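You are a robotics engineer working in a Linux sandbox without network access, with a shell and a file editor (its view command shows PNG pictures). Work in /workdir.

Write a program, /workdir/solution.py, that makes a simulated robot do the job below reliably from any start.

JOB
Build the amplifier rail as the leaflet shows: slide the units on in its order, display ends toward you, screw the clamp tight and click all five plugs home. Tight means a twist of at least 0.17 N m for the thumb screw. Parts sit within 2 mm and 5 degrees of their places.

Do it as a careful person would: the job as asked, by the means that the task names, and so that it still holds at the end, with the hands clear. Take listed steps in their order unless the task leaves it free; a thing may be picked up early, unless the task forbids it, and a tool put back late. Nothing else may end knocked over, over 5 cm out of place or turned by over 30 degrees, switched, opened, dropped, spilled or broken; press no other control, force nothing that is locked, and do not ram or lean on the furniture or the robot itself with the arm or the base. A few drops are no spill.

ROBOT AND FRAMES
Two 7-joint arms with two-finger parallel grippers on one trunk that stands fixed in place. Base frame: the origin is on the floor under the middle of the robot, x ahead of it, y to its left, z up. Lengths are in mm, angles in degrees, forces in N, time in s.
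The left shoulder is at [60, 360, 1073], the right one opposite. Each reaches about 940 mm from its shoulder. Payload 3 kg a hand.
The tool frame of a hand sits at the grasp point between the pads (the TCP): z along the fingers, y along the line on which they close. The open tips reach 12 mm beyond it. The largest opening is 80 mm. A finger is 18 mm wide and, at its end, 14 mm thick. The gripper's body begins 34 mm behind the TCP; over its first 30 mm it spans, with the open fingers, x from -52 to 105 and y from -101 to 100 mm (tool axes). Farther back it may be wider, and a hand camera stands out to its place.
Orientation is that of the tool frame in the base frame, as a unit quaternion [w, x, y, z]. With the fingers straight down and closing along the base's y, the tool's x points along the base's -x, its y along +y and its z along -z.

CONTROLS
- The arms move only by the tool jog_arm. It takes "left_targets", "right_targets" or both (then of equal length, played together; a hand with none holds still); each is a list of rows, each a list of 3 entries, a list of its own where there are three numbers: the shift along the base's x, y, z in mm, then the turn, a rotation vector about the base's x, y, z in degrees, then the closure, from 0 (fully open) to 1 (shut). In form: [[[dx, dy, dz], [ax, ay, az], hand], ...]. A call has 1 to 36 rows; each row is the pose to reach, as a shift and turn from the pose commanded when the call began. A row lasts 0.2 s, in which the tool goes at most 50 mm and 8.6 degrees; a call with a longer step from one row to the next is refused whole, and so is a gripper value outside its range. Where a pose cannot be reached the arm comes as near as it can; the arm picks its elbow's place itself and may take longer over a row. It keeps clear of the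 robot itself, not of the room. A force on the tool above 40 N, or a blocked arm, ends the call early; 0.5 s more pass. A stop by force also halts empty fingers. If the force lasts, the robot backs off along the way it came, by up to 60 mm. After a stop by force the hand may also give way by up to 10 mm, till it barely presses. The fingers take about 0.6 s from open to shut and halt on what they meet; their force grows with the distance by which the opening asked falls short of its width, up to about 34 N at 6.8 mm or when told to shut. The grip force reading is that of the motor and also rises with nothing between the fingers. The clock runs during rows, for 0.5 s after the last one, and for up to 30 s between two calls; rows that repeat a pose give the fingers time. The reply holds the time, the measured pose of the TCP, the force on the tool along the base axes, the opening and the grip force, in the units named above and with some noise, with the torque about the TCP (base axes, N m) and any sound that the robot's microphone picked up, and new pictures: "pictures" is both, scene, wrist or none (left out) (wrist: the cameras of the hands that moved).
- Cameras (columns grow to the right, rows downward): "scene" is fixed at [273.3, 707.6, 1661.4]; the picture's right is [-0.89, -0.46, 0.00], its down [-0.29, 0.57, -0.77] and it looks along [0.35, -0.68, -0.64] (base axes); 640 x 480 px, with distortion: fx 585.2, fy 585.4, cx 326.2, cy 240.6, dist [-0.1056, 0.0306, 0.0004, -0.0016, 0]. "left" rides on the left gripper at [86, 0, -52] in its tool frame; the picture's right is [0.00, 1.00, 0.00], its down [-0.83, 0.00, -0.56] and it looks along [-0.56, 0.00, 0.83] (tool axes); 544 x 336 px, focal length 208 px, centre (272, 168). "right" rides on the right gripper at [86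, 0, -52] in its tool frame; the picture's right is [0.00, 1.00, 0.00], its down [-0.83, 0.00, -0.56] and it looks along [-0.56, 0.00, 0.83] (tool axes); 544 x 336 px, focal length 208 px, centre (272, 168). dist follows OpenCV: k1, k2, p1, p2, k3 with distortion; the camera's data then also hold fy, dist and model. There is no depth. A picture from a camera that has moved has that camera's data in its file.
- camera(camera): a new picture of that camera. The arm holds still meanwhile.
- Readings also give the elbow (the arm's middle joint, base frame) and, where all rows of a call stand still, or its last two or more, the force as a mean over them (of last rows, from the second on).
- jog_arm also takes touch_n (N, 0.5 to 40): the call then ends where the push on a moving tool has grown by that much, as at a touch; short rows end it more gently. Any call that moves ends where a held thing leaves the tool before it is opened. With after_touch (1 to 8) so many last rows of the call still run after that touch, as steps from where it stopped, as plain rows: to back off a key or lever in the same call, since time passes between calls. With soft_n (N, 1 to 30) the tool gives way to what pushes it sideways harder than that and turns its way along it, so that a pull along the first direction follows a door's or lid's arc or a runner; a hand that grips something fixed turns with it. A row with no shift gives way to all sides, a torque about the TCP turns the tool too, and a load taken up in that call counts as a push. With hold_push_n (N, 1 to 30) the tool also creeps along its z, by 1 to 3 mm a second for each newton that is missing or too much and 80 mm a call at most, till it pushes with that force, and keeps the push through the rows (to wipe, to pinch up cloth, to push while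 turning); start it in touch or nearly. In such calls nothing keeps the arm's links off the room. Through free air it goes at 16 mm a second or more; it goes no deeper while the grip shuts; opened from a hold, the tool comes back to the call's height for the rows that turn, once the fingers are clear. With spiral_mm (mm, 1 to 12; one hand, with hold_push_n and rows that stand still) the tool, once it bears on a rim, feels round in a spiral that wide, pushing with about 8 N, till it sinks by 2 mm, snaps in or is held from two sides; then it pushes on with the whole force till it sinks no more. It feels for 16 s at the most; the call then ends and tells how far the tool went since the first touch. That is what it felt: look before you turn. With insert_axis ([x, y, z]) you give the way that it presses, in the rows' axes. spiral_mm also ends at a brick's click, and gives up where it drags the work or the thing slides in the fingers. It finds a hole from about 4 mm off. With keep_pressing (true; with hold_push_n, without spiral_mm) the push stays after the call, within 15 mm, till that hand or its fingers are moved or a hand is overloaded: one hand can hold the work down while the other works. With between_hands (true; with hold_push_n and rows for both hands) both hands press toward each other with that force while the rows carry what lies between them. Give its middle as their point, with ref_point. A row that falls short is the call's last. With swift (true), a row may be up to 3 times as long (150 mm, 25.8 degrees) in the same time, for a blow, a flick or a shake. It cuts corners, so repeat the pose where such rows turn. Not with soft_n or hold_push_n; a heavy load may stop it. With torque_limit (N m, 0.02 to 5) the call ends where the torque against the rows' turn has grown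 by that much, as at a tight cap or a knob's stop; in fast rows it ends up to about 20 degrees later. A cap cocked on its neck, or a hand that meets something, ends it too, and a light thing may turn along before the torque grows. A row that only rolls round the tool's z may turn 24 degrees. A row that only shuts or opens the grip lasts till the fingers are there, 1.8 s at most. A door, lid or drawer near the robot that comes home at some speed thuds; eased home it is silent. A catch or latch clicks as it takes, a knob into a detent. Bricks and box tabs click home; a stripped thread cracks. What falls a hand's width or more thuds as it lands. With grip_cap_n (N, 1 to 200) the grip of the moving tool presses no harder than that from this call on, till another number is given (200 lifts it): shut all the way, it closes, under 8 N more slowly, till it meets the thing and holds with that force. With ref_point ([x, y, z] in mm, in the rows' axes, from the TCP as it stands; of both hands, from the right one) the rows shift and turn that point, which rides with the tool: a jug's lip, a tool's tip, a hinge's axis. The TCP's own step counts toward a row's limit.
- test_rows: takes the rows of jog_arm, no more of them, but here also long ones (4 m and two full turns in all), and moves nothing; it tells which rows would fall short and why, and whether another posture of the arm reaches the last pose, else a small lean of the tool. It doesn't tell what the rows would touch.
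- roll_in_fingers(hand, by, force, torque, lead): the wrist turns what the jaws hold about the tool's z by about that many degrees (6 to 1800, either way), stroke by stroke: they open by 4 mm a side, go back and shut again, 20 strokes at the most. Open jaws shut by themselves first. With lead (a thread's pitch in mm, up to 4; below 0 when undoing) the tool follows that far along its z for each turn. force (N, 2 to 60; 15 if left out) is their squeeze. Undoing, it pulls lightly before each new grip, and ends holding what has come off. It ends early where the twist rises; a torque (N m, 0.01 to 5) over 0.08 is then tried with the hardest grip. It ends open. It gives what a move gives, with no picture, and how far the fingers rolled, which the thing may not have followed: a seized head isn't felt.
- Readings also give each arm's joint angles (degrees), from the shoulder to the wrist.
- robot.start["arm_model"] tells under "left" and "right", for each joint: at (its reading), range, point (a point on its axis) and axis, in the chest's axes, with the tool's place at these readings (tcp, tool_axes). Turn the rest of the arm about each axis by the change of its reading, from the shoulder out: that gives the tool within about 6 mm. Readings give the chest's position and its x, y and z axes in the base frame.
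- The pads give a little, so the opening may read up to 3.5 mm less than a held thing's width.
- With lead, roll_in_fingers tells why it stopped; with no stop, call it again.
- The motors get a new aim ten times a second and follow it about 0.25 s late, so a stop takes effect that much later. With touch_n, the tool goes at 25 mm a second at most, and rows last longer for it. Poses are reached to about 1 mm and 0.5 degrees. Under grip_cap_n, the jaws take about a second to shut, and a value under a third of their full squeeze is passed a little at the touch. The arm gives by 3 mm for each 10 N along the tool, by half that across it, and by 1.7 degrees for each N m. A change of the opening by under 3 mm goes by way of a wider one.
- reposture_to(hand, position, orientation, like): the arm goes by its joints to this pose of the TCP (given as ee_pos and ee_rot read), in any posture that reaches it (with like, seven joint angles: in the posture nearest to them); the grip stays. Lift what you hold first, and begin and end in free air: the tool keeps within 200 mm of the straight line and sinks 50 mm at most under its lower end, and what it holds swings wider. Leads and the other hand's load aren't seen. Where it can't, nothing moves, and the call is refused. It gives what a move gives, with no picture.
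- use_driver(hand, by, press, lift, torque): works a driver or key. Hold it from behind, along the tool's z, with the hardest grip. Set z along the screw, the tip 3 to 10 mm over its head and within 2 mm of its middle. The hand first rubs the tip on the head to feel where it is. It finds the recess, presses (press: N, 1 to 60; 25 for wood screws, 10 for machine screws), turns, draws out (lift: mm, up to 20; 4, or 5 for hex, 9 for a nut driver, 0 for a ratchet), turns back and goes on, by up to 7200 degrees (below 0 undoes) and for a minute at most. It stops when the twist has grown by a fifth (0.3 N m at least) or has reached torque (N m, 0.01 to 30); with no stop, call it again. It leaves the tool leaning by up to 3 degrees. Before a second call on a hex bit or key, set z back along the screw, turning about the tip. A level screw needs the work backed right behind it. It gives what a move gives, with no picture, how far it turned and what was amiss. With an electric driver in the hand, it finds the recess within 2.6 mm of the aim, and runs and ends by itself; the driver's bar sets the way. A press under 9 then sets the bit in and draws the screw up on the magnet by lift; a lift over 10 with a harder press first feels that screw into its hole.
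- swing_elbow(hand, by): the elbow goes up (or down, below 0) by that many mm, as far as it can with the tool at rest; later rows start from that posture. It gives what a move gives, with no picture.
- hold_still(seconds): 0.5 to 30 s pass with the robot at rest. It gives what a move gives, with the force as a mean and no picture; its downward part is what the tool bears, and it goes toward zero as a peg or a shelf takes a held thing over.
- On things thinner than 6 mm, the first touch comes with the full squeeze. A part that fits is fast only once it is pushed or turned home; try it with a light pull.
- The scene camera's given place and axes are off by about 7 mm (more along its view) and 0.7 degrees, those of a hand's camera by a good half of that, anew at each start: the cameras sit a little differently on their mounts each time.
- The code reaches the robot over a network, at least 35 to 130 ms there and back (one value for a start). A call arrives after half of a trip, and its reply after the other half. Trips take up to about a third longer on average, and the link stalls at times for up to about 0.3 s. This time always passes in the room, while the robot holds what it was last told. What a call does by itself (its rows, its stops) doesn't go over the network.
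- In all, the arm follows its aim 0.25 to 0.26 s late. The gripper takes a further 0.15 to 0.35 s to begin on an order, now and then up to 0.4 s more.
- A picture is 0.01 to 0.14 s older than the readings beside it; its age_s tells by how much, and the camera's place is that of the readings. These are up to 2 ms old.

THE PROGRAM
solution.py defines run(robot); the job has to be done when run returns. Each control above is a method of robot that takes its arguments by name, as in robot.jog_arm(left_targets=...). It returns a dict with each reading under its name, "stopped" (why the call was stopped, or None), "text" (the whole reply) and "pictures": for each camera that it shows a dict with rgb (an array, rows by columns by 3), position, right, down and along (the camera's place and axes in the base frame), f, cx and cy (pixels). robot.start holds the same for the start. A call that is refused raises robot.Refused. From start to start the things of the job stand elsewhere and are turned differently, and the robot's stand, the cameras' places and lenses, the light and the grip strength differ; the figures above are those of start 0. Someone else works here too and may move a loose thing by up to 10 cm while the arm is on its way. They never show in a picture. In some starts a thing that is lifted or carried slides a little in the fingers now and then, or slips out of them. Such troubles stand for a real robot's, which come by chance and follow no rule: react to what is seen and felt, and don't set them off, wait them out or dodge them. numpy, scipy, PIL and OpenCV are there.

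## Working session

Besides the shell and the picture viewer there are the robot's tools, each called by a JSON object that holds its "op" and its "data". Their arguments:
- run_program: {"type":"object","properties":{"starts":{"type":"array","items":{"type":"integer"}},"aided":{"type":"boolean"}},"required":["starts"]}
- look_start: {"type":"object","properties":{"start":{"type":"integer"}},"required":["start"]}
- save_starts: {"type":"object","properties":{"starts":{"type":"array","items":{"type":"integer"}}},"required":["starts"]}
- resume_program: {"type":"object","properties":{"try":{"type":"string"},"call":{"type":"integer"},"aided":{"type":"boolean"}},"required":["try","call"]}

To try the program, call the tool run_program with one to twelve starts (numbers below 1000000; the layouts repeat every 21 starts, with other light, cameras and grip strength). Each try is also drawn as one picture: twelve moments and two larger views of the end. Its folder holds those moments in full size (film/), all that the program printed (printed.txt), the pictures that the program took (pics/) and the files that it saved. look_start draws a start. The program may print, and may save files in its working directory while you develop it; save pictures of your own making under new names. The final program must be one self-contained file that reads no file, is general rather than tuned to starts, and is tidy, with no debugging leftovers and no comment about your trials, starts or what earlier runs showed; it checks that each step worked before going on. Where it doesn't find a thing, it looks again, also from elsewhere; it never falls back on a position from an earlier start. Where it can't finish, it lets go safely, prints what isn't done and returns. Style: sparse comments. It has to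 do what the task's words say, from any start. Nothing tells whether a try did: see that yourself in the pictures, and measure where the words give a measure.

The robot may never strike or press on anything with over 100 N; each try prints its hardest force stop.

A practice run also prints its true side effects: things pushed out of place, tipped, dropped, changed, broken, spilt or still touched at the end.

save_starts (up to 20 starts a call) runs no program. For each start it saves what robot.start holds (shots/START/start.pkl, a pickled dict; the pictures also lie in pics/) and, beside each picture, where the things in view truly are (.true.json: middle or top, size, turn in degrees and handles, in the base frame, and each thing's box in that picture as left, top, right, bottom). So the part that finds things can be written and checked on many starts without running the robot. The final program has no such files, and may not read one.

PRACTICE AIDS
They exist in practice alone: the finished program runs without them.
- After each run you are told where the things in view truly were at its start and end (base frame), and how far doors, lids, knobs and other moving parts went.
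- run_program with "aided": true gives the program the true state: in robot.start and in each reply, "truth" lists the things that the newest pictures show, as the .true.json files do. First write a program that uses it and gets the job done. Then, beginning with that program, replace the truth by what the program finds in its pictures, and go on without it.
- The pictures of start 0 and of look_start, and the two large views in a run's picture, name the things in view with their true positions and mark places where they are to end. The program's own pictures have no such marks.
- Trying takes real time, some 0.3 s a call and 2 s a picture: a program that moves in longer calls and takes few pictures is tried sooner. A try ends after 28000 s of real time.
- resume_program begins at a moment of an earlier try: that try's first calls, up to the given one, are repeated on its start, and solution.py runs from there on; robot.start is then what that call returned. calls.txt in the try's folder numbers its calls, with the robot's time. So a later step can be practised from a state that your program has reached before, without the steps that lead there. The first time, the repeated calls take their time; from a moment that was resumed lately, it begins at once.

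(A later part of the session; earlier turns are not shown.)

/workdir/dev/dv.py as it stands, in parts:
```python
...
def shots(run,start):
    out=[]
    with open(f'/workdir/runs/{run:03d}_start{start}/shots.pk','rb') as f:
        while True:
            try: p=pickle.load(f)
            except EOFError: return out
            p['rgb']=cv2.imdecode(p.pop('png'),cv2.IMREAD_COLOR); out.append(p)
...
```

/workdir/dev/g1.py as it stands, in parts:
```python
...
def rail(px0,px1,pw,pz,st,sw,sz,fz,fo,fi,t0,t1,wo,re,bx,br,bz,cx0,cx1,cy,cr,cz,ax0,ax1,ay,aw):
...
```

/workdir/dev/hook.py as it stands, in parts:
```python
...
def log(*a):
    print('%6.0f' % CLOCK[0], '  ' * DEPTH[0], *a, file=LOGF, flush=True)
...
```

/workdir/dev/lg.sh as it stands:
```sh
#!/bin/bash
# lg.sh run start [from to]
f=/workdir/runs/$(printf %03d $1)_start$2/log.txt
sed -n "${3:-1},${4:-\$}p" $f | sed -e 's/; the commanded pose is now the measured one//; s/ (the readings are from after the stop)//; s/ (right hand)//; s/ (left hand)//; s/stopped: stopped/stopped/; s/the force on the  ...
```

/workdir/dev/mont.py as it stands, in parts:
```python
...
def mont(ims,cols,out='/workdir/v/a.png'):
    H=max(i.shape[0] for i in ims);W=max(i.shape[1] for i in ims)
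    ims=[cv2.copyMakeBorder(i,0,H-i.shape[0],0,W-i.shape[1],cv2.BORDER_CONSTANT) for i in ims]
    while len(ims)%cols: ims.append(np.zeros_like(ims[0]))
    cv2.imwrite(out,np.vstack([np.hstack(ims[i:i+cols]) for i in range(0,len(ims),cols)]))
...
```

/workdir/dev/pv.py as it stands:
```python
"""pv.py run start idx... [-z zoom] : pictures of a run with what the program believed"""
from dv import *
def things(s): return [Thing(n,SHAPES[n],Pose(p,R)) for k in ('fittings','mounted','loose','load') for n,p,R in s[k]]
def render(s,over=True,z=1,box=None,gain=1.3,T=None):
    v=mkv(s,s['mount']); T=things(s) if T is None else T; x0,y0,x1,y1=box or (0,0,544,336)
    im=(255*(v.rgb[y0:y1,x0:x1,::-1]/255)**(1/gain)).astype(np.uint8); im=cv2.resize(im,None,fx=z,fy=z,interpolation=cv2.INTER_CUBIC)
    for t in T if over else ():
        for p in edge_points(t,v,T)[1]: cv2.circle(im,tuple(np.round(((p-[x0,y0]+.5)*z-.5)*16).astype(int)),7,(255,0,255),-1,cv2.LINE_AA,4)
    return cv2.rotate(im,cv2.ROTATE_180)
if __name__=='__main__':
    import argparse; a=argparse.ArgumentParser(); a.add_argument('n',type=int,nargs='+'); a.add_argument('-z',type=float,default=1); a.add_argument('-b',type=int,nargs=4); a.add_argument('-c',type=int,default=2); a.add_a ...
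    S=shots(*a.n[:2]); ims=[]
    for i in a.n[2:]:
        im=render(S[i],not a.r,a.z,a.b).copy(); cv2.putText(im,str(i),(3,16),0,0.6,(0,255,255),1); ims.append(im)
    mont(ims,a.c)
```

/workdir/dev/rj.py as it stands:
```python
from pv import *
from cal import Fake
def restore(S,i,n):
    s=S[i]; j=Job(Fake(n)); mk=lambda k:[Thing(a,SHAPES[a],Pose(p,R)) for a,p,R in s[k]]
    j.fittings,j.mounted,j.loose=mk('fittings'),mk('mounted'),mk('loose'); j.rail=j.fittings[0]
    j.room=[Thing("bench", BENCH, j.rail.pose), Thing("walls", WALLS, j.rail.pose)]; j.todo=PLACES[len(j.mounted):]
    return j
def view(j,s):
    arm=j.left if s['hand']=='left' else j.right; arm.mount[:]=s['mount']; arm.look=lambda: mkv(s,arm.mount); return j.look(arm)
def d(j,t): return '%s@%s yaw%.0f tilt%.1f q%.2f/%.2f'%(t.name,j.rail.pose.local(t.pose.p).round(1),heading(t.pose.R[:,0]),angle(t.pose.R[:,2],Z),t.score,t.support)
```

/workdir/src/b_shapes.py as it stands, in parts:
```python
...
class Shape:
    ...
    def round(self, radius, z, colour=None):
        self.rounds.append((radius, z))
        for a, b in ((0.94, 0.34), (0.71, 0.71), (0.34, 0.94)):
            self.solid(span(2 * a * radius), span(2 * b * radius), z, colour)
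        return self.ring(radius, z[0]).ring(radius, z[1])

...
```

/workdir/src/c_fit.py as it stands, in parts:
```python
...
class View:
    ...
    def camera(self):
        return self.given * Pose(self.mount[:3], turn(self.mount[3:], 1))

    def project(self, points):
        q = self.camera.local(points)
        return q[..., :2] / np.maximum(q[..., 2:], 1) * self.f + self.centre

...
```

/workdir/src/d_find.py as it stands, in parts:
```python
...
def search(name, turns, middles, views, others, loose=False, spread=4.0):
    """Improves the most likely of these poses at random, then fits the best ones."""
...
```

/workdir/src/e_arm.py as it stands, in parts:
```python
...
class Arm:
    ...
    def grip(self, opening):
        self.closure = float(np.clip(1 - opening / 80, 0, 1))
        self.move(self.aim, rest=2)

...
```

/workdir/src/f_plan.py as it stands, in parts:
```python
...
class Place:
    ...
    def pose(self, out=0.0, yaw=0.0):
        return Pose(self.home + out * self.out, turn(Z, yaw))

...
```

```bash
cd /workdir && W=200 dev/lg.sh 29 53 1 20 | head -6;  W=200 dev/lg.sh 29 53 | sed -n '325,348p'; cd dev; python - <<'E'
from rj import *
S=shots(29,53)
print([(i,s['name']) for i,s in enumerate(S) if 60<i<85])
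E
```

```text
 0 survey 0
 66 take_stock [view, view, view] [[515.49 1090.67]
 [-730.96 177.15]]
 66 = None 
 rail@[76.4 0. 23.2] yaw-90 tilt0 q0.71/0.73
 leaflet@[179.1 223.8 123.6] yaw-90 tilt30 q0.00/0.46
 900 plan_shift white plug@[-94.4 -24. 12.] yaw-143 tilt0 q0.61/0.67 1.5
 900 = [right, grip[12. 0. 19.] z[0. -0. -1.] w18 twist-15, pose[-30. -135. -0.]] 5s
 900 hover right white plug@[-94.4 -24. 12.] yaw-143 tilt0 q0.61/0.67 grip[12. 0. 19.] z[0. -0. -1.] w18 twist-15 1.5
 924 pic 65
 924 seen white plug@[-93.8 -24.1 12.] yaw-142 tilt0 q0.28/0.61
 924 = [white plug@[-93.8 -24.1 12.] yaw-142 tilt0 q0.28/0.61, view] 1s
 924 grasp right white plug@[-93.8 -24.1 12.] yaw-142 tilt0 q0.61/0.67 grip[12. 0. 19.] z[0. -0. -1.] w18 twist-15
 933 !! the white plug is not between the fingers
 933 !! the white plug is not between the fingers
 933 recover the white plug is not between the fingers
 936 views_of [702.67 -46.61 751.97]
 938 pic 66
 942 pic 67
 946 pic 68
 946 = [view, view, view] 2s
 946 take_stock [view, view, view] [[552.67 852.67]
 [-196.61 103.39]]
 946 = None 
 rail@[76.4 0. 23.2] yaw-90 tilt0 q0.71/0.73
 leaflet@[178.6 224.2 123.7] yaw-90 tilt30 q0.00/0.46
 board@[-132. 38.8 13.] yaw-85 tilt0 q0.66/0.68
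 green plug@[-274.3 30.1 12.] yaw-51 tilt0 q0.74/0.59
 white plug@[-127.2 -115.9 12.] yaw106 tilt0 q0.67/0.70
 white plug@[-211. -134.2 12.] yaw180 tilt0 q0.00/0.00 missing ['white plug'] mounts [-1.41 0.2 0.67 -0.08 -0.34 -0.05] [-0.87 -0.91 -1.5 -0.31 0.49 -0.02] 8s
[(61, 'hover'), (62, 'check_hold'), (63, 'check_hold'), (64, 'confirm'), (65, 'hover'), (66, 'views_of'), (67, 'views_of'), (68, 'views_of'), (69, 'look_for'), (70, 'look_for'), (71, 'look_for'), (72, 'look_for'), (73, 'look_for'), (74, 'look_for'), (75, 'look_for'), (76, 'look_for'), (77, 'look_for'), (78, 'look_for'), (79, 'look_for'), (80, 'look_for'), (81, 'look_for'), (82, 'hover'), (83, 'views_of'), (84, 'views_of')]
```

```bash
cd /workdir/dev; python pv.py 29 53 65 66 67 68
```

```text
(no output)
```

View /workdir/dev/v/a.png

```text
The path /workdir/dev/v/a.png does not exist. Please provide a valid path.
```

View /workdir/v/a.png

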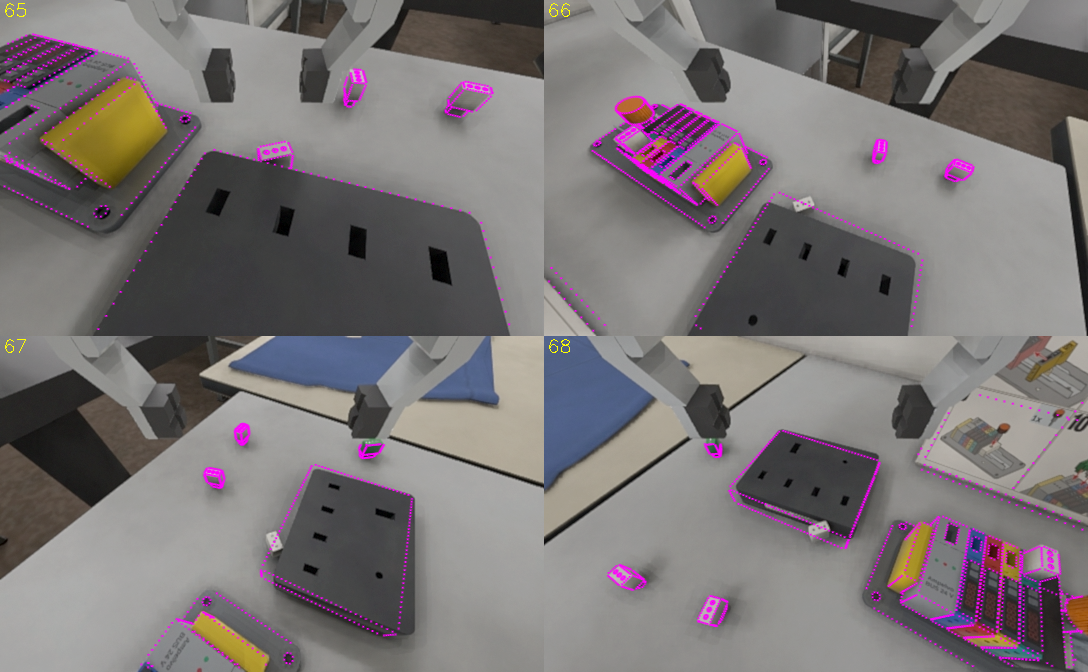

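```bash
cd /workdir && W=190 dev/lg.sh 29 58 | grep -v -E "tuck|= None elbow|amplifier@|rail@|leaflet@|^ *[0-9]* (views_of|= \[view|take_stock|= None $)|^ \[" | awk '/plug_in white plug in the blue/{f=1} f' | head -120 | cut -c1-190 | grep -v -E "pic [0-9]+$" | grep -v "plan_shift.* \(3\|1.5\|0.5\)$" | head -60
```

```text
 982 plug_in white plug in the blue amplifier
 982 blockers white plug@[-118.4 139.6 5.] yaw-24 tilt90 q0.55/0.57
 982 = [] 0s
 982 !! the white plug cannot be gripped where it lies
 982 recover the white plug cannot be gripped where it lies
 board@[-148.2 26.3 13.] yaw-90 tilt0 q0.77/0.66
 green plug@[-262.3 -75.6 12.] yaw42 tilt0 q0.80/0.56
 white plug@[-117.8 139.8 5.] yaw26 tilt90 q0.63/0.54 missing [] mounts [1.38 4.1 -1.77 0.12 -0.22 -0.7] [4.16 2.31 8. 0.08 -0.02 -0.19] 11s
 1002 plug_in white plug in the blue amplifier
 1002 blockers white plug@[-117.8 139.8 5.] yaw26 tilt90 q0.63/0.54
 1002 = [] 0s
 1002 !! the white plug cannot be gripped where it lies
 1002 recover the white plug cannot be gripped where it lies
 board@[-148.2 26.3 13.] yaw-90 tilt0 q0.77/0.66
 green plug@[-262.3 -75.6 12.] yaw42 tilt0 q0.80/0.56
 white plug@[-117.9 139.6 5.] yaw26 tilt90 q0.63/0.54 missing [] mounts [1.38 4.1 -1.77 0.12 -0.22 -0.7] [4.16 2.31 8. 0.08 -0.02 -0.19] 10s
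 1024 plug_in white plug in the blue amplifier
 1024 blockers white plug@[-117.9 139.6 5.] yaw26 tilt90 q0.63/0.54
 1024 = [] 0s
 1024 !! the white plug cannot be gripped where it lies
 1024 recover the white plug cannot be gripped where it lies
 board@[-148.2 26.3 13.] yaw-90 tilt0 q0.77/0.66
 green plug@[-262.3 -75.6 12.] yaw42 tilt0 q0.80/0.56
 white plug@[-117.8 139.7 5.] yaw16 tilt90 q0.65/0.55 missing [] mounts [1.38 4.1 -1.77 0.12 -0.22 -0.7] [4.16 2.31 8. 0.08 -0.02 -0.19] 5s
 1045 plug_in white plug in the blue amplifier
 1045 blockers white plug@[-117.8 139.7 5.] yaw16 tilt90 q0.65/0.55
 1045 = [] 0s
 1045 !! the white plug cannot be gripped where it lies
 1045 recover the white plug cannot be gripped where it lies
 board@[-148.2 26.3 13.] yaw-90 tilt0 q0.77/0.66
 green plug@[-262.3 -75.6 12.] yaw42 tilt0 q0.80/0.56
 white plug@[-119.9 138. 9.] yaw-43 tilt90 q0.61/0.44 missing [] mounts [1.38 4.1 -1.77 0.12 -0.22 -0.7] [4.16 2.31 8. 0.08 -0.02 -0.19] 5s
 board@[-148.2 26.3 13.] yaw-90 tilt0 q0.77/0.66
 green plug@[-262.3 -75.6 12.] yaw42 tilt0 q0.80/0.56
 white plug@[-118.2 139.8 5.] yaw39 tilt90 q0.51/0.54 missing [] mounts [1.38 4.1 -1.77 0.12 -0.22 -0.7] [4.16 2.31 8. 0.08 -0.02 -0.19] 15s
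 1117 plug_in white plug in the blue amplifier
 1117 blockers white plug@[-118.2 139.8 5.] yaw39 tilt90 q0.51/0.54
 1117 = [] 0s
 1117 !! the white plug cannot be gripped where it lies
 1117 recover the white plug cannot be gripped where it lies
 board@[-148.2 26.3 13.] yaw-90 tilt0 q0.77/0.66
 green plug@[-262.3 -75.6 12.] yaw42 tilt0 q0.80/0.56
 white plug@[-118. 139.8 5.] yaw33 tilt90 q0.63/0.54 missing [] mounts [1.38 4.1 -1.77 0.12 -0.22 -0.7] [4.16 2.31 8. 0.08 -0.02 -0.19] 5s
 1144 plug_in white plug in the blue amplifier
 1144 blockers white plug@[-118. 139.8 5.] yaw33 tilt90 q0.63/0.54
 1144 = [] 0s
 1144 !! the white plug cannot be gripped where it lies
 1144 recover the white plug cannot be gripped where it lies
 board@[-148.2 26.3 13.] yaw-90 tilt0 q0.77/0.66
 green plug@[-262.3 -75.6 12.] yaw42 tilt0 q0.80/0.56
 white plug@[-119.9 137.6 9.] yaw-44 tilt90 q0.63/0.47 missing [] mounts [1.38 4.1 -1.77 0.12 -0.22 -0.7] [4.16 2.31 8. 0.08 -0.02 -0.19] 2s
 1160 plug_in white plug in the blue amplifier
 1160 = [left, grip[-10. 7.2 12.] z[0.5 -0.87 0.] w24 twist30, pose[-117.9 -131.8 9.]] 1s
 1160 hover left white plug@[-119.9 137.6 9.] yaw-44 tilt90 q0.63/0.47 grip[-10. 7.2 12.] z[0.5 -0.87 0.] w24 twist30 1.5
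 1176 seen white plug@[-118.8 138.5 9.] yaw-45 tilt90 q0.51/0.45
 1176 = [white plug@[-118.8 138.5 9.] yaw-45 tilt90 q0.51/0.45, view] 1s
 1176 grasp left white plug@[-118.8 138.5 9.] yaw-45 tilt90 q0.63/0.47 grip[-10. 7.2 12.] z[0.5 -0.87 0.] w24 twist30
 1183 !! the white plug is not between the fingers
 1183 !! the white plug is not between the fingers
```

```bash
cd /workdir && W=190 dev/lg.sh 29 75 | grep -v -E "tuck|= None elbow|amplifier@|rail@|leaflet@|board@|^ *[0-9]* (views_of|= \[view|take_stock|= None $)|^ \[" | awk '/plug_in green/{f=1} f' | head -150 | cut -c1-190 | grep -v "plan_shift.* \(3\|1.5\|0.5\)$" | head -50
```

```text
 1201 plug_in green plug in the gateway
 1201 look_for green plug
 1205 pic 100
 1210 pic 101
 1215 pic 102
 1218 pic 103
 1220 pic 104
 1223 pic 105
 1226 pic 106
 1234 pic 107
 1237 pic 108
 1241 pic 109
 1246 pic 110
 1249 pic 111
 1251 pic 112
 1273 pic 113
 1276 pic 114
 1283 pic 115
 1286 pic 116
 1288 pic 117
 1292 pic 118
 1295 pic 119
 1302 pic 120
 1307 pic 121
 1310 pic 122
 1315 pic 123
 1318 pic 124
 1321 pic 125
 1321 !! no green plug was found
 1321 recover no green plug was found
 1321 plug_in green plug in the gateway
 1321 look_for green plug
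 1337 pic 126
 1340 pic 127
 1347 pic 128
 1350 pic 129
 1352 pic 130
 1355 pic 131
 1358 pic 132
 1367 pic 133
 1371 pic 134
 1374 pic 135
 1380 pic 136
 1382 pic 137
 1385 pic 138
 1408 pic 139
 1410 pic 140
 1418 pic 141
 1421 pic 142
 1423 pic 143
```

```bash
cd /workdir && W=190 dev/lg.sh 29 75 | grep -E "green plug|!!|> " | awk '!s[$0]++' | cut -c1-170 | head -60
```

```text
 green plug@[-33.7 89.1 12.] yaw-46 tilt0 q0.77/0.50
 67 plan_shift green plug@[-33.7 89.1 12.] yaw-46 tilt0 q0.77/0.50 3
 67 hover right green plug@[-33.7 89.1 12.] yaw-46 tilt0 q0.77/0.50 grip[0. -4.8 22.] z[0. 0.26 -0.97] w12 3
 111 seen green plug@[-33.5 89.3 12.] yaw-48 tilt0 q0.85/0.61
 111 = [green plug@[-33.5 89.3 12.] yaw-48 tilt0 q0.85/0.61, view] 1s
 111 grasp right green plug@[-33.5 89.3 12.] yaw-48 tilt0 q0.77/0.50 grip[0. -4.8 22.] z[0. 0.26 -0.97] w12
 128 > r [-185.3 -150.4 128.2] load [-180.2 -150.5 105.8] F [-0.4 0.5 0.1] w 0.0 elbow 79.3 | heard: thud
 129 > r [-185.2 -149.7 116.1] load [-180.1 -149.8 93.7] F [0.6 0.4 -0.8] w 0.0 elbow 79.0 | stopped in row 2: the held thing left the tool
 129 !! stopped in row 2: the held thing left the tool
 white plug@[-236.3 27.3 12.] yaw114 tilt0 q0.46/0.47 missing ['green plug'] mounts [-0.76 1.26 -5.17 0.14 0.06 -0.06] [2.19 -0.31 4.42 0.13 -0.1 -0.17] 0s
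 148 look_for green plug
 white plug@[-236.3 27.3 12.] yaw114 tilt0 q0.46/0.47 missing ['green plug'] mounts [-0.76 1.26 -5.17 0.14 0.06 -0.06] [2.19 -0.31 4.42 0.13 -0.1 -0.17] 12s
 white plug@[-236.3 27.3 12.] yaw114 tilt0 q0.46/0.47 missing ['green plug'] mounts [-0.76 1.26 -5.17 0.14 0.06 -0.06] [2.19 -0.31 4.42 0.13 -0.1 -0.17] 7s
 315 > r [145.3 0.9 42.5] load [145.6 0.6 15.1] F [-0.4 0. -1.] w 71.7 elbow 196.3 | stopped in row 12: touch
 327 > r [11.9 0.7 42.2] load [12.3 0.2 14.8] F [-0.6 -0.6 -0.4] w 71.7 elbow 147.9 | stopped in row 19: touch
 369 > r [151.8 0.8 43.4] load [146.7 0.4 16.] F [-0.2 -0.1 0.4] w 71.5 elbow 194.7 | stopped in row 11: touch
 381 > r [35.4 0.3 43.2] load [30.3 -0.1 15.8] F [-1.3 -1.4 -0.8] w 71.5 elbow 152.2 | stopped in row 21: touch
 420 > r [361.3 44.2 21.4] load [360.4 45. -0.7] F [0. -0.4 0.2] w 71.9 elbow 255.9 | stopped in row 10: touch
 453 > r [150.7 0.3 42.4] load [146.4 -0.2 15.2] F [0.4 0. -0.4] w 71.6 elbow 205.2 | stopped in row 11: touch
 465 > r [46.5 0.4 42.8] load [42.2 -0. 15.6] F [-0.5 -1.7 0.1] w 71.6 elbow 166.9 | stopped in row 23: touch
 488 > r [462.5 -3.3 132.5] load [457.1 -4.6 104.6] F [-0.4 0.6 0.7] w 3.0 elbow 331.3 | stopped in row 4: the held thing left the tool
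 488 !! stopped in row 4: the held thing left the tool
 yellow amplifier@[453.6 6.4 18.8] yaw-78 tilt0 q0.76/0.67 missing ['green plug'] mounts [-0.76 1.26 -5.17 0.14 0.06 -0.06] [2.19 -0.31 4.42 0.13 -0.1 -0.17] 2s
 539 > r [150.6 0.4 43.2] load [145.6 0.3 14.7] F [0.9 0. 1.] w 71.6 elbow 219.5 | stopped in row 11: touch
 551 > r [58.9 0.3 43.7] load [53.9 0.1 15.2] F [0.3 -1.3 -0.1] w 71.6 elbow 182.9 | stopped in row 24: touch
 589 > r [148.8 0.1 41.9] load [144.8 0.2 15.1] F [-1. -0.2 -0.3] w 71.5 elbow 141.4 | stopped in row 12: touch
 600 > r [71.2 0. 42.1] load [67.1 0.2 15.3] F [-0.2 -0.4 -0.1] w 71.5 elbow 115.8 | stopped in row 21: touch
 640 > r [152.2 -0.1 42.] load [146.1 -0.4 14.5] F [-0.4 0.6 0.4] w 71.8 elbow 227.3 | stopped in row 13: touch
 650 > r [83.4 0.1 42.5] load [77.4 -0.2 14.9] F [-0.4 -1. -0.9] w 71.8 elbow 195.7 | stopped in row 23: touch
 687 > r [152.2 0.6 33.2] load [146.8 0.2 15.] F [-0.7 0.5 0.] w 49.2 elbow 230.1 | stopped in row 12: touch
 690 > r [134.4 0.5 33.] load [129. 0.1 14.8] F [-1.9 -1.3 0.9] w 49.2 elbow 223.9 | stopped in row 7: touch
 700 > r [98.5 0.5 33.3] load [93.2 0.1 15.1] F [-1.1 -0.9 -2.9] w 49.2 elbow 210.3 | stopped in row 24: touch
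 748 > r [96.1 -0.9 86.6] load [93.6 0.5 35.6] F [-0.3 0.5 0.2] w 22.6 elbow 212.3 | stopped in row 4: touch
 762 > r [96.7 -1.6 72.6] load [93.9 -0.1 19.1] F [-0.5 -0.4 -0.5] w 22.6 elbow 222.2 | the right tool went since the first touch: [0.0, 0.0, 0.0] stopped in row 3: it sa
 763 > r [96.7 -1.6 72.6] load [93.9 -0.1 19.1] F [-0.1 -0.8 0.7] w 22.6 elbow 222.2 | stopped in row 4: touch
 847 > r [94. -0.1 71.5] load F [-1.2 -0.8 -0.3] w 36.1 elbow 138.4 | fingers rolled: 1120.0 strokes: 7
 936 > r [93.6 0.2 67.7] load F [-0.3 0.3 -0.1] w 35.5 elbow 200.8 | fingers rolled: 1062.0 strokes: 8 stopped: the twist at the wrist rose to the torque asked for
 973 > r [61.7 24. 72.2] load [66.3 23.7 48.7] F [0.6 -0.8 0.1] w 17.4 elbow 226.0 | stopped in row 11: touch
 978 > r [61.5 24.7 66.] load [66.2 24.5 42.6] F [-4.5 -2.5 16.1] w 17.4 elbow 225.8 | heard: snap
 1024 > r [48.3 24.7 66.1] load [54.6 24.5 42.4] F [-7.3 -6.9 18.4] w 17.7 elbow 220.0 | heard: snap
 1065 > r [-103.5 -149.8 18.3] load [-104.6 -150. -0.1] F [0.1 -0.4 0.1] w 9.8 elbow 159.1 | stopped in row 8: touch
 1102 > r [37.1 23.9 72.4] load [43. 23.7 49.1] F [0.2 -0.6 0.7] w 17.2 elbow 211.4 | stopped in row 10: touch
 1107 > r [37. 24.5 65.9] load [42.9 24.3 42.6] F [-7.2 -3.4 15.6] w 17.3 elbow 211.9 | heard: snap
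 1150 > l [-225.4 -149.8 22.6] load [-224.6 -149.7 0.1] F [0.5 0.6 -0.8] w 9.7 elbow -298.0 | stopped in row 8: touch
 1191 > r [25.8 24.9 72.3] load [30.8 24.7 49.6] F [0.8 -2. 0.4] w 17.2 elbow 215.2 | stopped in row 10: touch
 1196 > r [25.9 24.7 65.6] load [30.9 24.4 42.9] F [-6.6 -5. 16.8] w 17.3 elbow 213.0 | heard: snap
 1201 plug_in green plug in the gateway
 1201 look_for green plug
 board@[-139.3 -9.8 13.] yaw90 tilt0 q0.77/0.68 missing ['green plug'] mounts [-0.76 1.26 -5.17 0.14 0.06 -0.06] [2.19 -0.31 4.42 0.13 -0.1 -0.17] 10s
 board@[-139.3 -9.8 13.] yaw90 tilt0 q0.77/0.68 missing ['green plug'] mounts [-0.76 1.26 -5.17 0.14 0.06 -0.06] [2.19 -0.31 4.42 0.13 -0.1 -0.17] 7s
 1321 !! no green plug was found
 1321 recover no green plug was found
 1321 plug_in green plug in the gateway
 1321 look_for green plug
 board@[-139.3 -9.8 13.] yaw90 tilt0 q0.77/0.68 missing ['green plug'] mounts [-0.76 1.26 -5.17 0.14 0.06 -0.06] [2.19 -0.31 4.42 0.13 -0.1 -0.17] 12s
 board@[-139.3 -9.8 13.] yaw90 tilt0 q0.77/0.68 missing ['green plug'] mounts [-0.76 1.26 -5.17 0.14 0.06 -0.06] [2.19 -0.31 4.42 0.13 -0.1 -0.17] 3s
 1458 !! no green plug was found
 1458 recover no green plug was found
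 1458 plug_in green plug in the gateway
 1458 look_for green plug
```

```bash
cd /workdir && W=190 dev/lg.sh 29 75 | sed -n '20,36p'; sed -n '50,66p' runs/029_start75/calls.txt | cut -c1-200; W=190 dev/lg.sh 29 75 | grep -E "green plug|!!|> " | awk '!s[$0]++' | cut -c1-170 | sed -n '62,100p' | grep -v plan_shift
```

```text
 white plug@[151.2 -102. 12.] yaw48 tilt0 q0.61/0.62
 white plug@[-112.4 -92.8 12.] yaw-91 tilt0 q0.60/0.59
 white plug@[-236.3 27.3 12.] yaw114 tilt0 q0.46/0.47 missing [] mounts [-0.76 1.26 -5.17 0.14 0.06 -0.06] [2.19 -0.31 4.42 0.13 -0.1 -0.17] 53s
 67 slide_on gateway on the rail
 67 plan_shift green plug@[-33.7 89.1 12.] yaw-46 tilt0 q0.77/0.50 3
 67 = [right, grip[0. -4.8 22.] z[0. 0.26 -0.97] w12, pose[-180. -150. -0.]] 0s
 67 hover right green plug@[-33.7 89.1 12.] yaw-46 tilt0 q0.77/0.50 grip[0. -4.8 22.] z[0. 0.26 -0.97] w12 3
 111 pic 16
 111 seen green plug@[-33.5 89.3 12.] yaw-48 tilt0 q0.85/0.61
 111 = [green plug@[-33.5 89.3 12.] yaw-48 tilt0 q0.85/0.61, view] 1s
 111 grasp right green plug@[-33.5 89.3 12.] yaw-48 tilt0 q0.77/0.50 grip[0. -4.8 22.] z[0. 0.26 -0.97] w12
 120 = None w 11.4 F [0.4 0.4 0.6] 0s
 122 put_down right pose[-180. -150. -0.]
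 128 > r [-185.3 -150.4 128.2] load [-180.2 -150.5 105.8] F [-0.4 0.5 0.1] w 0.0 elbow 79.3 | heard: thud
 129 > r [-185.2 -149.7 116.1] load [-180.1 -149.8 93.7] F [0.6 0.4 -0.8] w 0.0 elbow 79.0 | stopped in row 2: the held thing left the tool
 129 !! stopped in row 2: the held thing left the tool
 129 !! stopped in row 2: the held thing left the tool
50 127.7 s jog_arm
51 128.7 s jog_arm
52 130.4 s jog_arm
53 132.5 s jog_arm
54 136.3 s jog_arm
55 139.6 s jog_arm
56 139.8 s camera
57 143.5 s jog_arm
58 143.8 s camera
59 147.6 s jog_arm
60 147.7 s camera
61 153.4 s jog_arm
62 154.6 s jog_arm
63 159.9 s jog_arm
64 160.1 s camera
65 162.5 s jog_arm
66 162.7 s camera
 1521 hover right green plug@[59.3 26.5 73.] yaw149 tilt90 q0.31/0.51 grip[-7.3 0. 16.] z[1. -0. 0.] w24 3
 1536 seen green plug@[58.3 26.1 73.] yaw158 tilt90 q0.15/0.32
 1536 !! the green plug is not where it was
 1536 recover the green plug is not where it was
 board@[-139.3 -9.8 13.] yaw90 tilt0 q0.77/0.68 missing ['green plug'] mounts [-0.76 1.26 -5.17 0.14 0.06 -0.06] [2.19 -0.31 4.42 0.13 -0.1 -0.17] 0s
 1546 seen_in green plug in the gateway [view, view, view]
 1546 = green plug@[12.2 23.1 51.3] yaw-90 tilt0 q0.12/0.24 0s
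 1546 look_for green plug
 board@[-139.3 -9.8 13.] yaw90 tilt0 q0.77/0.68 missing ['green plug'] mounts [-0.76 1.26 -5.17 0.14 0.06 -0.06] [2.19 -0.31 4.42 0.13 -0.1 -0.17] 11s
 board@[-139.3 -9.8 13.] yaw90 tilt0 q0.77/0.68 missing ['green plug'] mounts [-0.76 1.26 -5.17 0.14 0.06 -0.06] [2.19 -0.31 4.42 0.13 -0.1 -0.17] 19s
 1663 plug_in green plug in the gateway
 1663 look_for green plug
 green plug@[58.7 23.6 11.8] yaw9 tilt102 q0.31/0.88 missing [] mounts [-0.76 1.26 -5.17 0.14 0.06 -0.06] [2.19 -0.31 4.42 0.13 -0.1 -0.17] 5s
 1737 blockers green plug@[58.7 23.6 11.8] yaw9 tilt102 q0.31/0.88
 1737 !! the green plug cannot be gripped where it lies
 1737 recover the green plug cannot be gripped where it lies
 1763 seen_in green plug in the gateway [view, view, view]
 1763 = green plug@[12.3 22.9 52.5] yaw-90 tilt1 q0.12/0.26 0s
 1763 look_for green plug
 green plug@[61. 23.4 12.] yaw55 tilt105 q0.23/0.88 missing [] mounts [-0.76 1.26 -5.17 0.14 0.06 -0.06] [2.19 -0.31 4.42 0.13 -0.1 -0.17] 11s
 green plug@[61. 23.4 12.] yaw55 tilt105 q0.23/0.88 missing [] mounts [-0.76 1.26 -5.17 0.14 0.06 -0.06] [2.19 -0.31 4.42 0.13 -0.1 -0.17] 0s
 1875 plug_in green plug in the gateway
 1875 blockers green plug@[61. 23.4 12.] yaw55 tilt105 q0.23/0.88
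 1875 !! the green plug cannot be gripped where it lies
 1875 recover the green plug cannot be gripped where it lies
 1894 seen_in green plug in the gateway [view, view, view]
 1894 = green plug@[11.3 23.3 55.8] yaw-90 tilt1 q0.12/0.22 0s
 1894 look_for green plug
 board@[-139.3 -9.8 13.] yaw90 tilt0 q0.77/0.68 missing ['green plug'] mounts [-0.76 1.26 -5.17 0.14 0.06 -0.06] [2.19 -0.31 4.42 0.13 -0.1 -0.17] 14s
 2010 plug_in green plug in the gateway
 2010 look_for green plug
 board@[-139.3 -9.8 13.] yaw90 tilt0 q0.77/0.68 missing ['green plug'] mounts [-0.76 1.26 -5.17 0.14 0.06 -0.06] [2.19 -0.31 4.42 0.13 -0.1 -0.17] 4s
```

View /workdir/runs/029_start75/film.png

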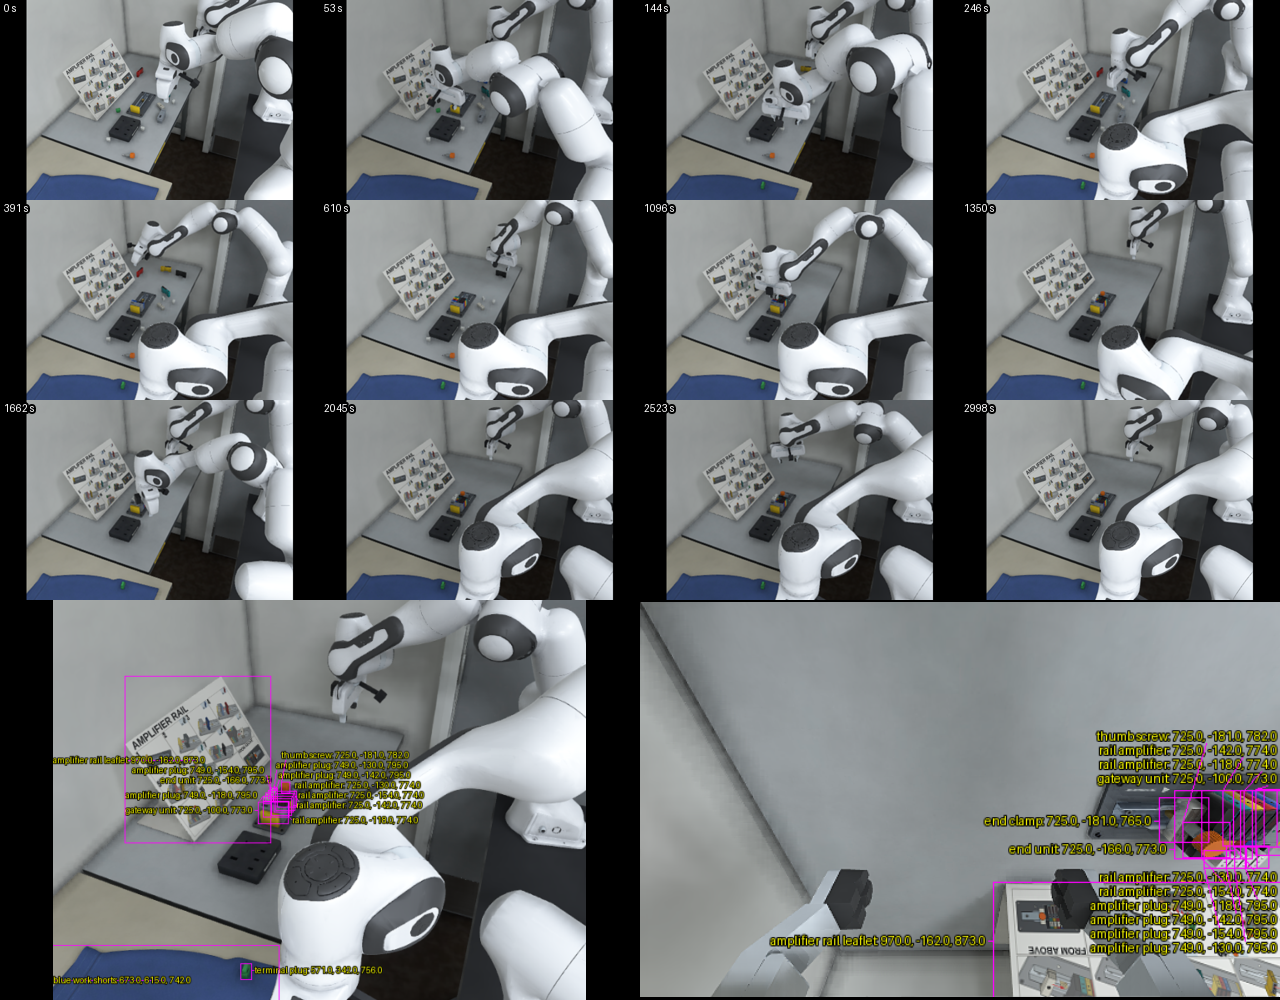

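```bash
cd /workdir && cat > dev/slips.py <<'E'
import glob,re,sys,numpy as np
vec=lambda s: np.array([float(x) for x in s.split()])
for f in sorted(glob.glob('/workdir/runs/0[2-9]*/log.txt')):
    if int(f.split('/')[3][:3])<int(sys.argv[1]): continue
    L=open(f).read().split('\n'); name=None; t0=0; n=0
    for i,l in enumerate(L):
        m=re.match(r'\s*(\d+)\s+grasp \w+ ([a-z ]+)@.*(grip.*)',l)
        if m: name,t0,g=m[2],int(m[1]),m[3]; n+=1
        if ('left the tool' in l and ' > ' in l) or ('has left the fingers' in l and '!!' in l and 'has left' not in L[i-1]):
            m=re.search(r'^\s*(\d+).*load \[([^\]]*)\]',l); p=vec(m[2]) if m else None; land=None
            for k in range(i,min(i+120,len(L))):
                if 'missing [' in L[k]:
                    mm=re.search(r'([a-z ]+)@\[([^\]]*)\] (yaw\S+ tilt\S+)',L[k])
                    if mm and mm[1].strip()==name and name not in L[k].split('missing')[1]: land=(vec(mm[2]),mm[3]); break
            print(f.split('/')[3],'grasp#%d'%n,name,'after %ds'%(int(l.split()[0])-t0),p,'thud' if 'thud' in l+L[i-1] else '','->',land and (np.round(np.linalg.norm((land[0]-p)[:2])) if p is not None else None,land[1]), re.sub(r'\s+',' ',g))
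    print('  --',f.split('/')[3],n,'grasps')
E
python dev/slips.py 24 | grep -v -e '-- 02[48]'
```

```text
  -- 025_start10 21 grasps
026_start22 grasp#13 white plug after 11s [  4.  -68.6  81.2]  -> (np.float64(95.0), 'yaw-98 tilt0') grip[-5. 0. 23.3] z[ 0. 0. -1.] w18
  -- 026_start22 18 grasps
  -- 026_start27 12 grasps
  -- 026_start29 9 grasps
026_start31 grasp#11 screw after 15s [  65.2 -124.6   67.3]  -> (np.float64(26.0), 'yaw-145 tilt79') grip[-5.9 0. 52.2] z[ 0.98 0. -0.2 ] w24
026_start31 grasp#18 white plug after 101s [  76.4 -149.4   15.3]  -> (np.float64(2.0), 'yaw-120 tilt0') grip[-5. 0. 23.3] z[ 0. 0. -1.] w18
  -- 026_start31 20 grasps
  -- 027_start21 1 grasps
027_start23 grasp#9 end unit after 13s [230.9  -0.9  65.3]  -> (np.float64(38.0), 'yaw66 tilt90') grip[ 5. 0. 27.] z[ 0. 0. -1.] w72
027_start23 grasp#32 white plug after 14s [  14.1 -149.9   16.5]  -> (np.float64(40.0), 'yaw-20 tilt180') grip[ 0. 0. 19.] z[ 0. 0. -1.] w10
027_start23 grasp#33 white plug after 13s [ -74.9 -109.5  101.9]  -> (np.float64(161.0), 'yaw152 tilt0') grip[-0. 8. 7.9] z[ 0. -0.71 0.71] w10
  -- 027_start23 36 grasps
027_start28 grasp#2 end unit after 13s [231.8 -59.6 109.8]  -> (np.float64(94.0), 'yaw87 tilt180') grip[ 0. -0. 6.4] z[-0. -0.64 0.77] w12
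027_start28 grasp#3 end unit after 12s [394.5 -81.1 103.6]  -> (np.float64(128.0), 'yaw74 tilt90') grip[ 0. 10.7 8. ] z[ 0. -0.71 0.71] w12
  -- 027_start28 7 grasps
027_start30 grasp#8 yellow amplifier after 12s [250.9 -51.5  65.4]  -> (np.float64(50.0), 'yaw-6 tilt90') grip[ 5. 0. 27.] z[ 0. 0. -1.] w72
  -- 027_start30 36 grasps
  -- 027_start48 28 grasps
027_start50 grasp#4 blue amplifier after 12s [ 262.7 -126.5   61.6]  -> (np.float64(31.0), 'yaw146 tilt0') grip[ 5. 0. 27.] z[ 0. 0. -1.] w72
027_start50 grasp#9 teal amplifier after 14s [145.2   0.   63.5]  -> None grip[ 5. 0. 27.] z[ 0. 0. -1.] w72
  -- 027_start50 14 grasps
029_start53 grasp#13 white plug after 14s [-79.2 -82.  104.9] thud -> (np.float64(43.0), 'yaw120 tilt0') grip[-5. 0. 23.3] z[ 0. 0. -1.] w18
  -- 029_start53 15 grasps
029_start56 grasp#2 red amplifier after 13s [ 44.9 -71.6 103.3]  -> (np.float64(60.0), 'yaw177 tilt115') grip[-0. 0. 21.] z[-0. -0. -1.] w12
029_start56 grasp#3 red amplifier after 12s [-18.7 -50.3  35.9]  -> (np.float64(15.0), 'yaw-1 tilt99') grip[ 9. 0. 13.7] z[-0.98 0. 0.18] w72
029_start56 grasp#14 end unit after 14s [441.1  -1.5 106.6]  -> (np.float64(17.0), 'yaw6 tilt90') grip[ 5. 0. 27.] z[ 0. 0. -1.] w72
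029_start56 grasp#24 white plug after 14s [ -12.1 -133.9  107.1]  -> (np.float64(29.0), 'yaw-53 tilt90') grip[-5. 0. 23.3] z[ 0. 0. -1.] w18
  -- 029_start56 34 grasps
  -- 029_start58 17 grasps
  -- 029_start60 20 grasps
  -- 029_start63 26 grasps
029_start75 grasp#1 green plug after 18s [-180.1 -149.8   93.7] thud -> None grip[ 0. -4.8 22. ] z[ 0. 0.26 -0.97] w12
029_start75 grasp#6 yellow amplifier after 13s [457.1  -4.6 104.6]  -> (np.float64(12.0), 'yaw-78 tilt0') grip[ 5. 0. 27.] z[ 0. 0. -1.] w72
  -- 029_start75 19 grasps
```

```bash
cd /workdir/dev; python - <<'E'
from rj import *
S=shots(29,58)
idx=[i for i,s in enumerate(S) if s['name'] in('views_of','hover') and len(s['mounted'])==11]
print([(i,S[i]['name'],S[i]['hand'][0]) for i in idx])
j=restore(S,idx[0],58); P=j.rail.pose([-118,140,5]); ims=[]
for i in idx[:6]+[k for k in idx if S[k]['name']=='hover'][:2]:
    s=S[i]; v=mkv(s,s['mount']); u=v.project(P).round().astype(int); x0=int(np.clip(u[0]-45,0,454)); y0=int(np.clip(u[1]-35,0,266))
    ims.append(render(s,False,3,(x0,y0,x0+90,y0+70)).copy()); print(i,np.linalg.norm(v.camera.p-P).round())
mont(ims,4)
E
```

```text
[(72, 'views_of', 'l'), (73, 'views_of', 'l'), (74, 'views_of', 'l'), (75, 'views_of', 'l'), (76, 'views_of', 'l'), (77, 'views_of', 'l'), (78, 'views_of', 'l'), (79, 'views_of', 'l'), (80, 'views_of', 'l'), (81, 'views_of', 'l'), (82, 'views_of', 'l'), (83, 'views_of', 'l'), (97, 'views_of', 'l'), (98, 'views_of', 'l'), (99, 'views_of', 'l'), (100, 'views_of', 'l'), (101, 'views_of', 'l'), (102, 'views_of', 'l'), (103, 'hover', 'l'), (104, 'views_of', 'l'), (105, 'views_of', 'l'), (106, 'views_of', 'l'), (107, 'views_of', 'l'), (108, 'views_of', 'l'), (109, 'views_of', 'l'), (123, 'views_of', 'l'), (124, 'views_of', 'l'), (125, 'views_of',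 'l'), (126, 'views_of', 'l'), (127, 'views_of', 'l'), (128, 'views_of', 'l'), (129, 'views_of', 'l'), (130, 'views_of', 'l'), (131, 'views_of', 'l')]
72 261.0
73 240.0
74 220.0
75 223.0
76 264.0
77 239.0
103 141.0
```

View /workdir/v/a.png

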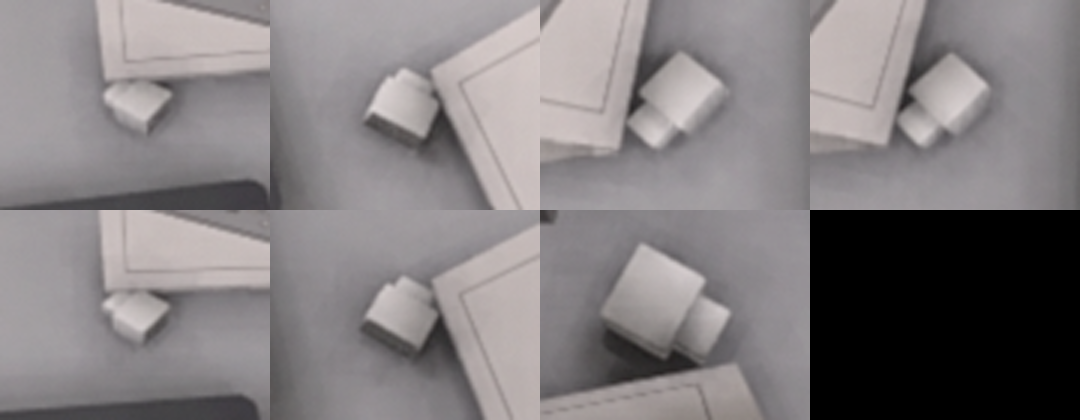

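```bash
cd /workdir && W=200 dev/lg.sh 29 56 > /tmp/l56; grep -n '!!' /tmp/l56 | awk '!s[$2]++' | cut -c1-120; n=$(grep -n 'gateway sticks' /tmp/l56 | head -1 | cut -d: -f1); sed -n "$((n-22)),$((n+1))p" /tmp/l56 | cut -c1-170
```

```text
47: 153 !! stopped in row 2: the held thing left the tool
84: 188 !! stopped in row 4: the held thing left the tool
150: 326 !! the gateway sticks on the rail
289: 696 !! stopped in row 3: the held thing left the tool
320: 733 !! the end unit is not between the fingers
350: 770 !! the end unit is not between the fingers
380: 806 !! the end unit is not between the fingers
571: 1376 !! stopped in row 1: the held thing left the tool
636: 1522 !! the arm fell short
671: 1590 !! the white plug has slid in the fingers
748: 1807 !! the green plug may lie the other way round
 249 = [white plug@[-47.1 -39.6 12.] yaw-129 tilt0 q0.77/0.67, view] 1s
 249 grasp right white plug@[-47.1 -39.6 12.] yaw-129 tilt0 q0.62/0.54 grip[0. 0. 31.] z[-0. -0. -1.] w10
 259 = None w 9.4 F [0.5 0.4 -0.4] 0s
 260 put_down right pose[45. -120. -0.]
 269 pic 29
 269 = view white plug@[45. -120. 39.8] yaw160 tilt1 q0.62/0.55 grip[0.9 0.3 31.1] z[-0. 0.01 -1.] w10 w 9.3 0s
 274 > r [44.4 -120.8 31.1] load [44.5 -119.9 -0.] F [0.3 0.6 -0.2] w 9.3 elbow 198.7 | stopped in row 9: touch
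 278 hover right gateway@[201. -142.6 18.1] yaw128 tilt0 q0.47/0.60 grip[0. 0. 27.] z[0. 0. -1.] w72 3
 286 pic 30
 286 seen gateway@[201.4 -142.6 18.1] yaw128 tilt0 q0.41/0.50
 286 = [gateway@[201.4 -142.6 18.1] yaw128 tilt0 q0.41/0.50, view] 1s
 286 grasp right gateway@[201.4 -142.6 18.1] yaw128 tilt0 q0.47/0.60 grip[0. 0. 27.] z[0. 0. -1.] w72
 296 = None w 71.9 F [0.5 0.5 0.1] 0s
 307 pic 31
 307 = view gateway@[146.3 -0.1 53.4] yaw-90 tilt0 q0.47/0.74 grip[0.8 -0.8 27.2] z[-0. 0. -1.] w72 w 71.9 1s
 307 = None [774.68 -37.91 740.] -89.95 0s
 307 set_on gateway on the rail 0
 314 > r [146.6 -1.1 42.9] load [145.8 -0.1 15.7] F [1.2 0.3 0.2] w 71.9 elbow 247.9 | stopped in row 10: touch
 315 slide gateway on the rail
 317 > r [137.2 -0.2 43.8] load [136.6 0.9 16.6] F [5.5 -1. -1.8] w 71.9 elbow 246.4 | stopped in row 5: touch
 320 > r [136.8 0. 45.2] load [136.2 0.9 18.] F [1.2 -1.7 1.] w 71.9 elbow 245.7 | stopped in row 4: touch
 323 > r [136.4 0.1 43.6] load [135.7 1. 16.4] F [-0.6 -0.1 -1.1] w 71.9 elbow 245.2 | stopped in row 4: touch
 326 !! the gateway sticks on the rail
 326 !! the gateway sticks on the rail
```

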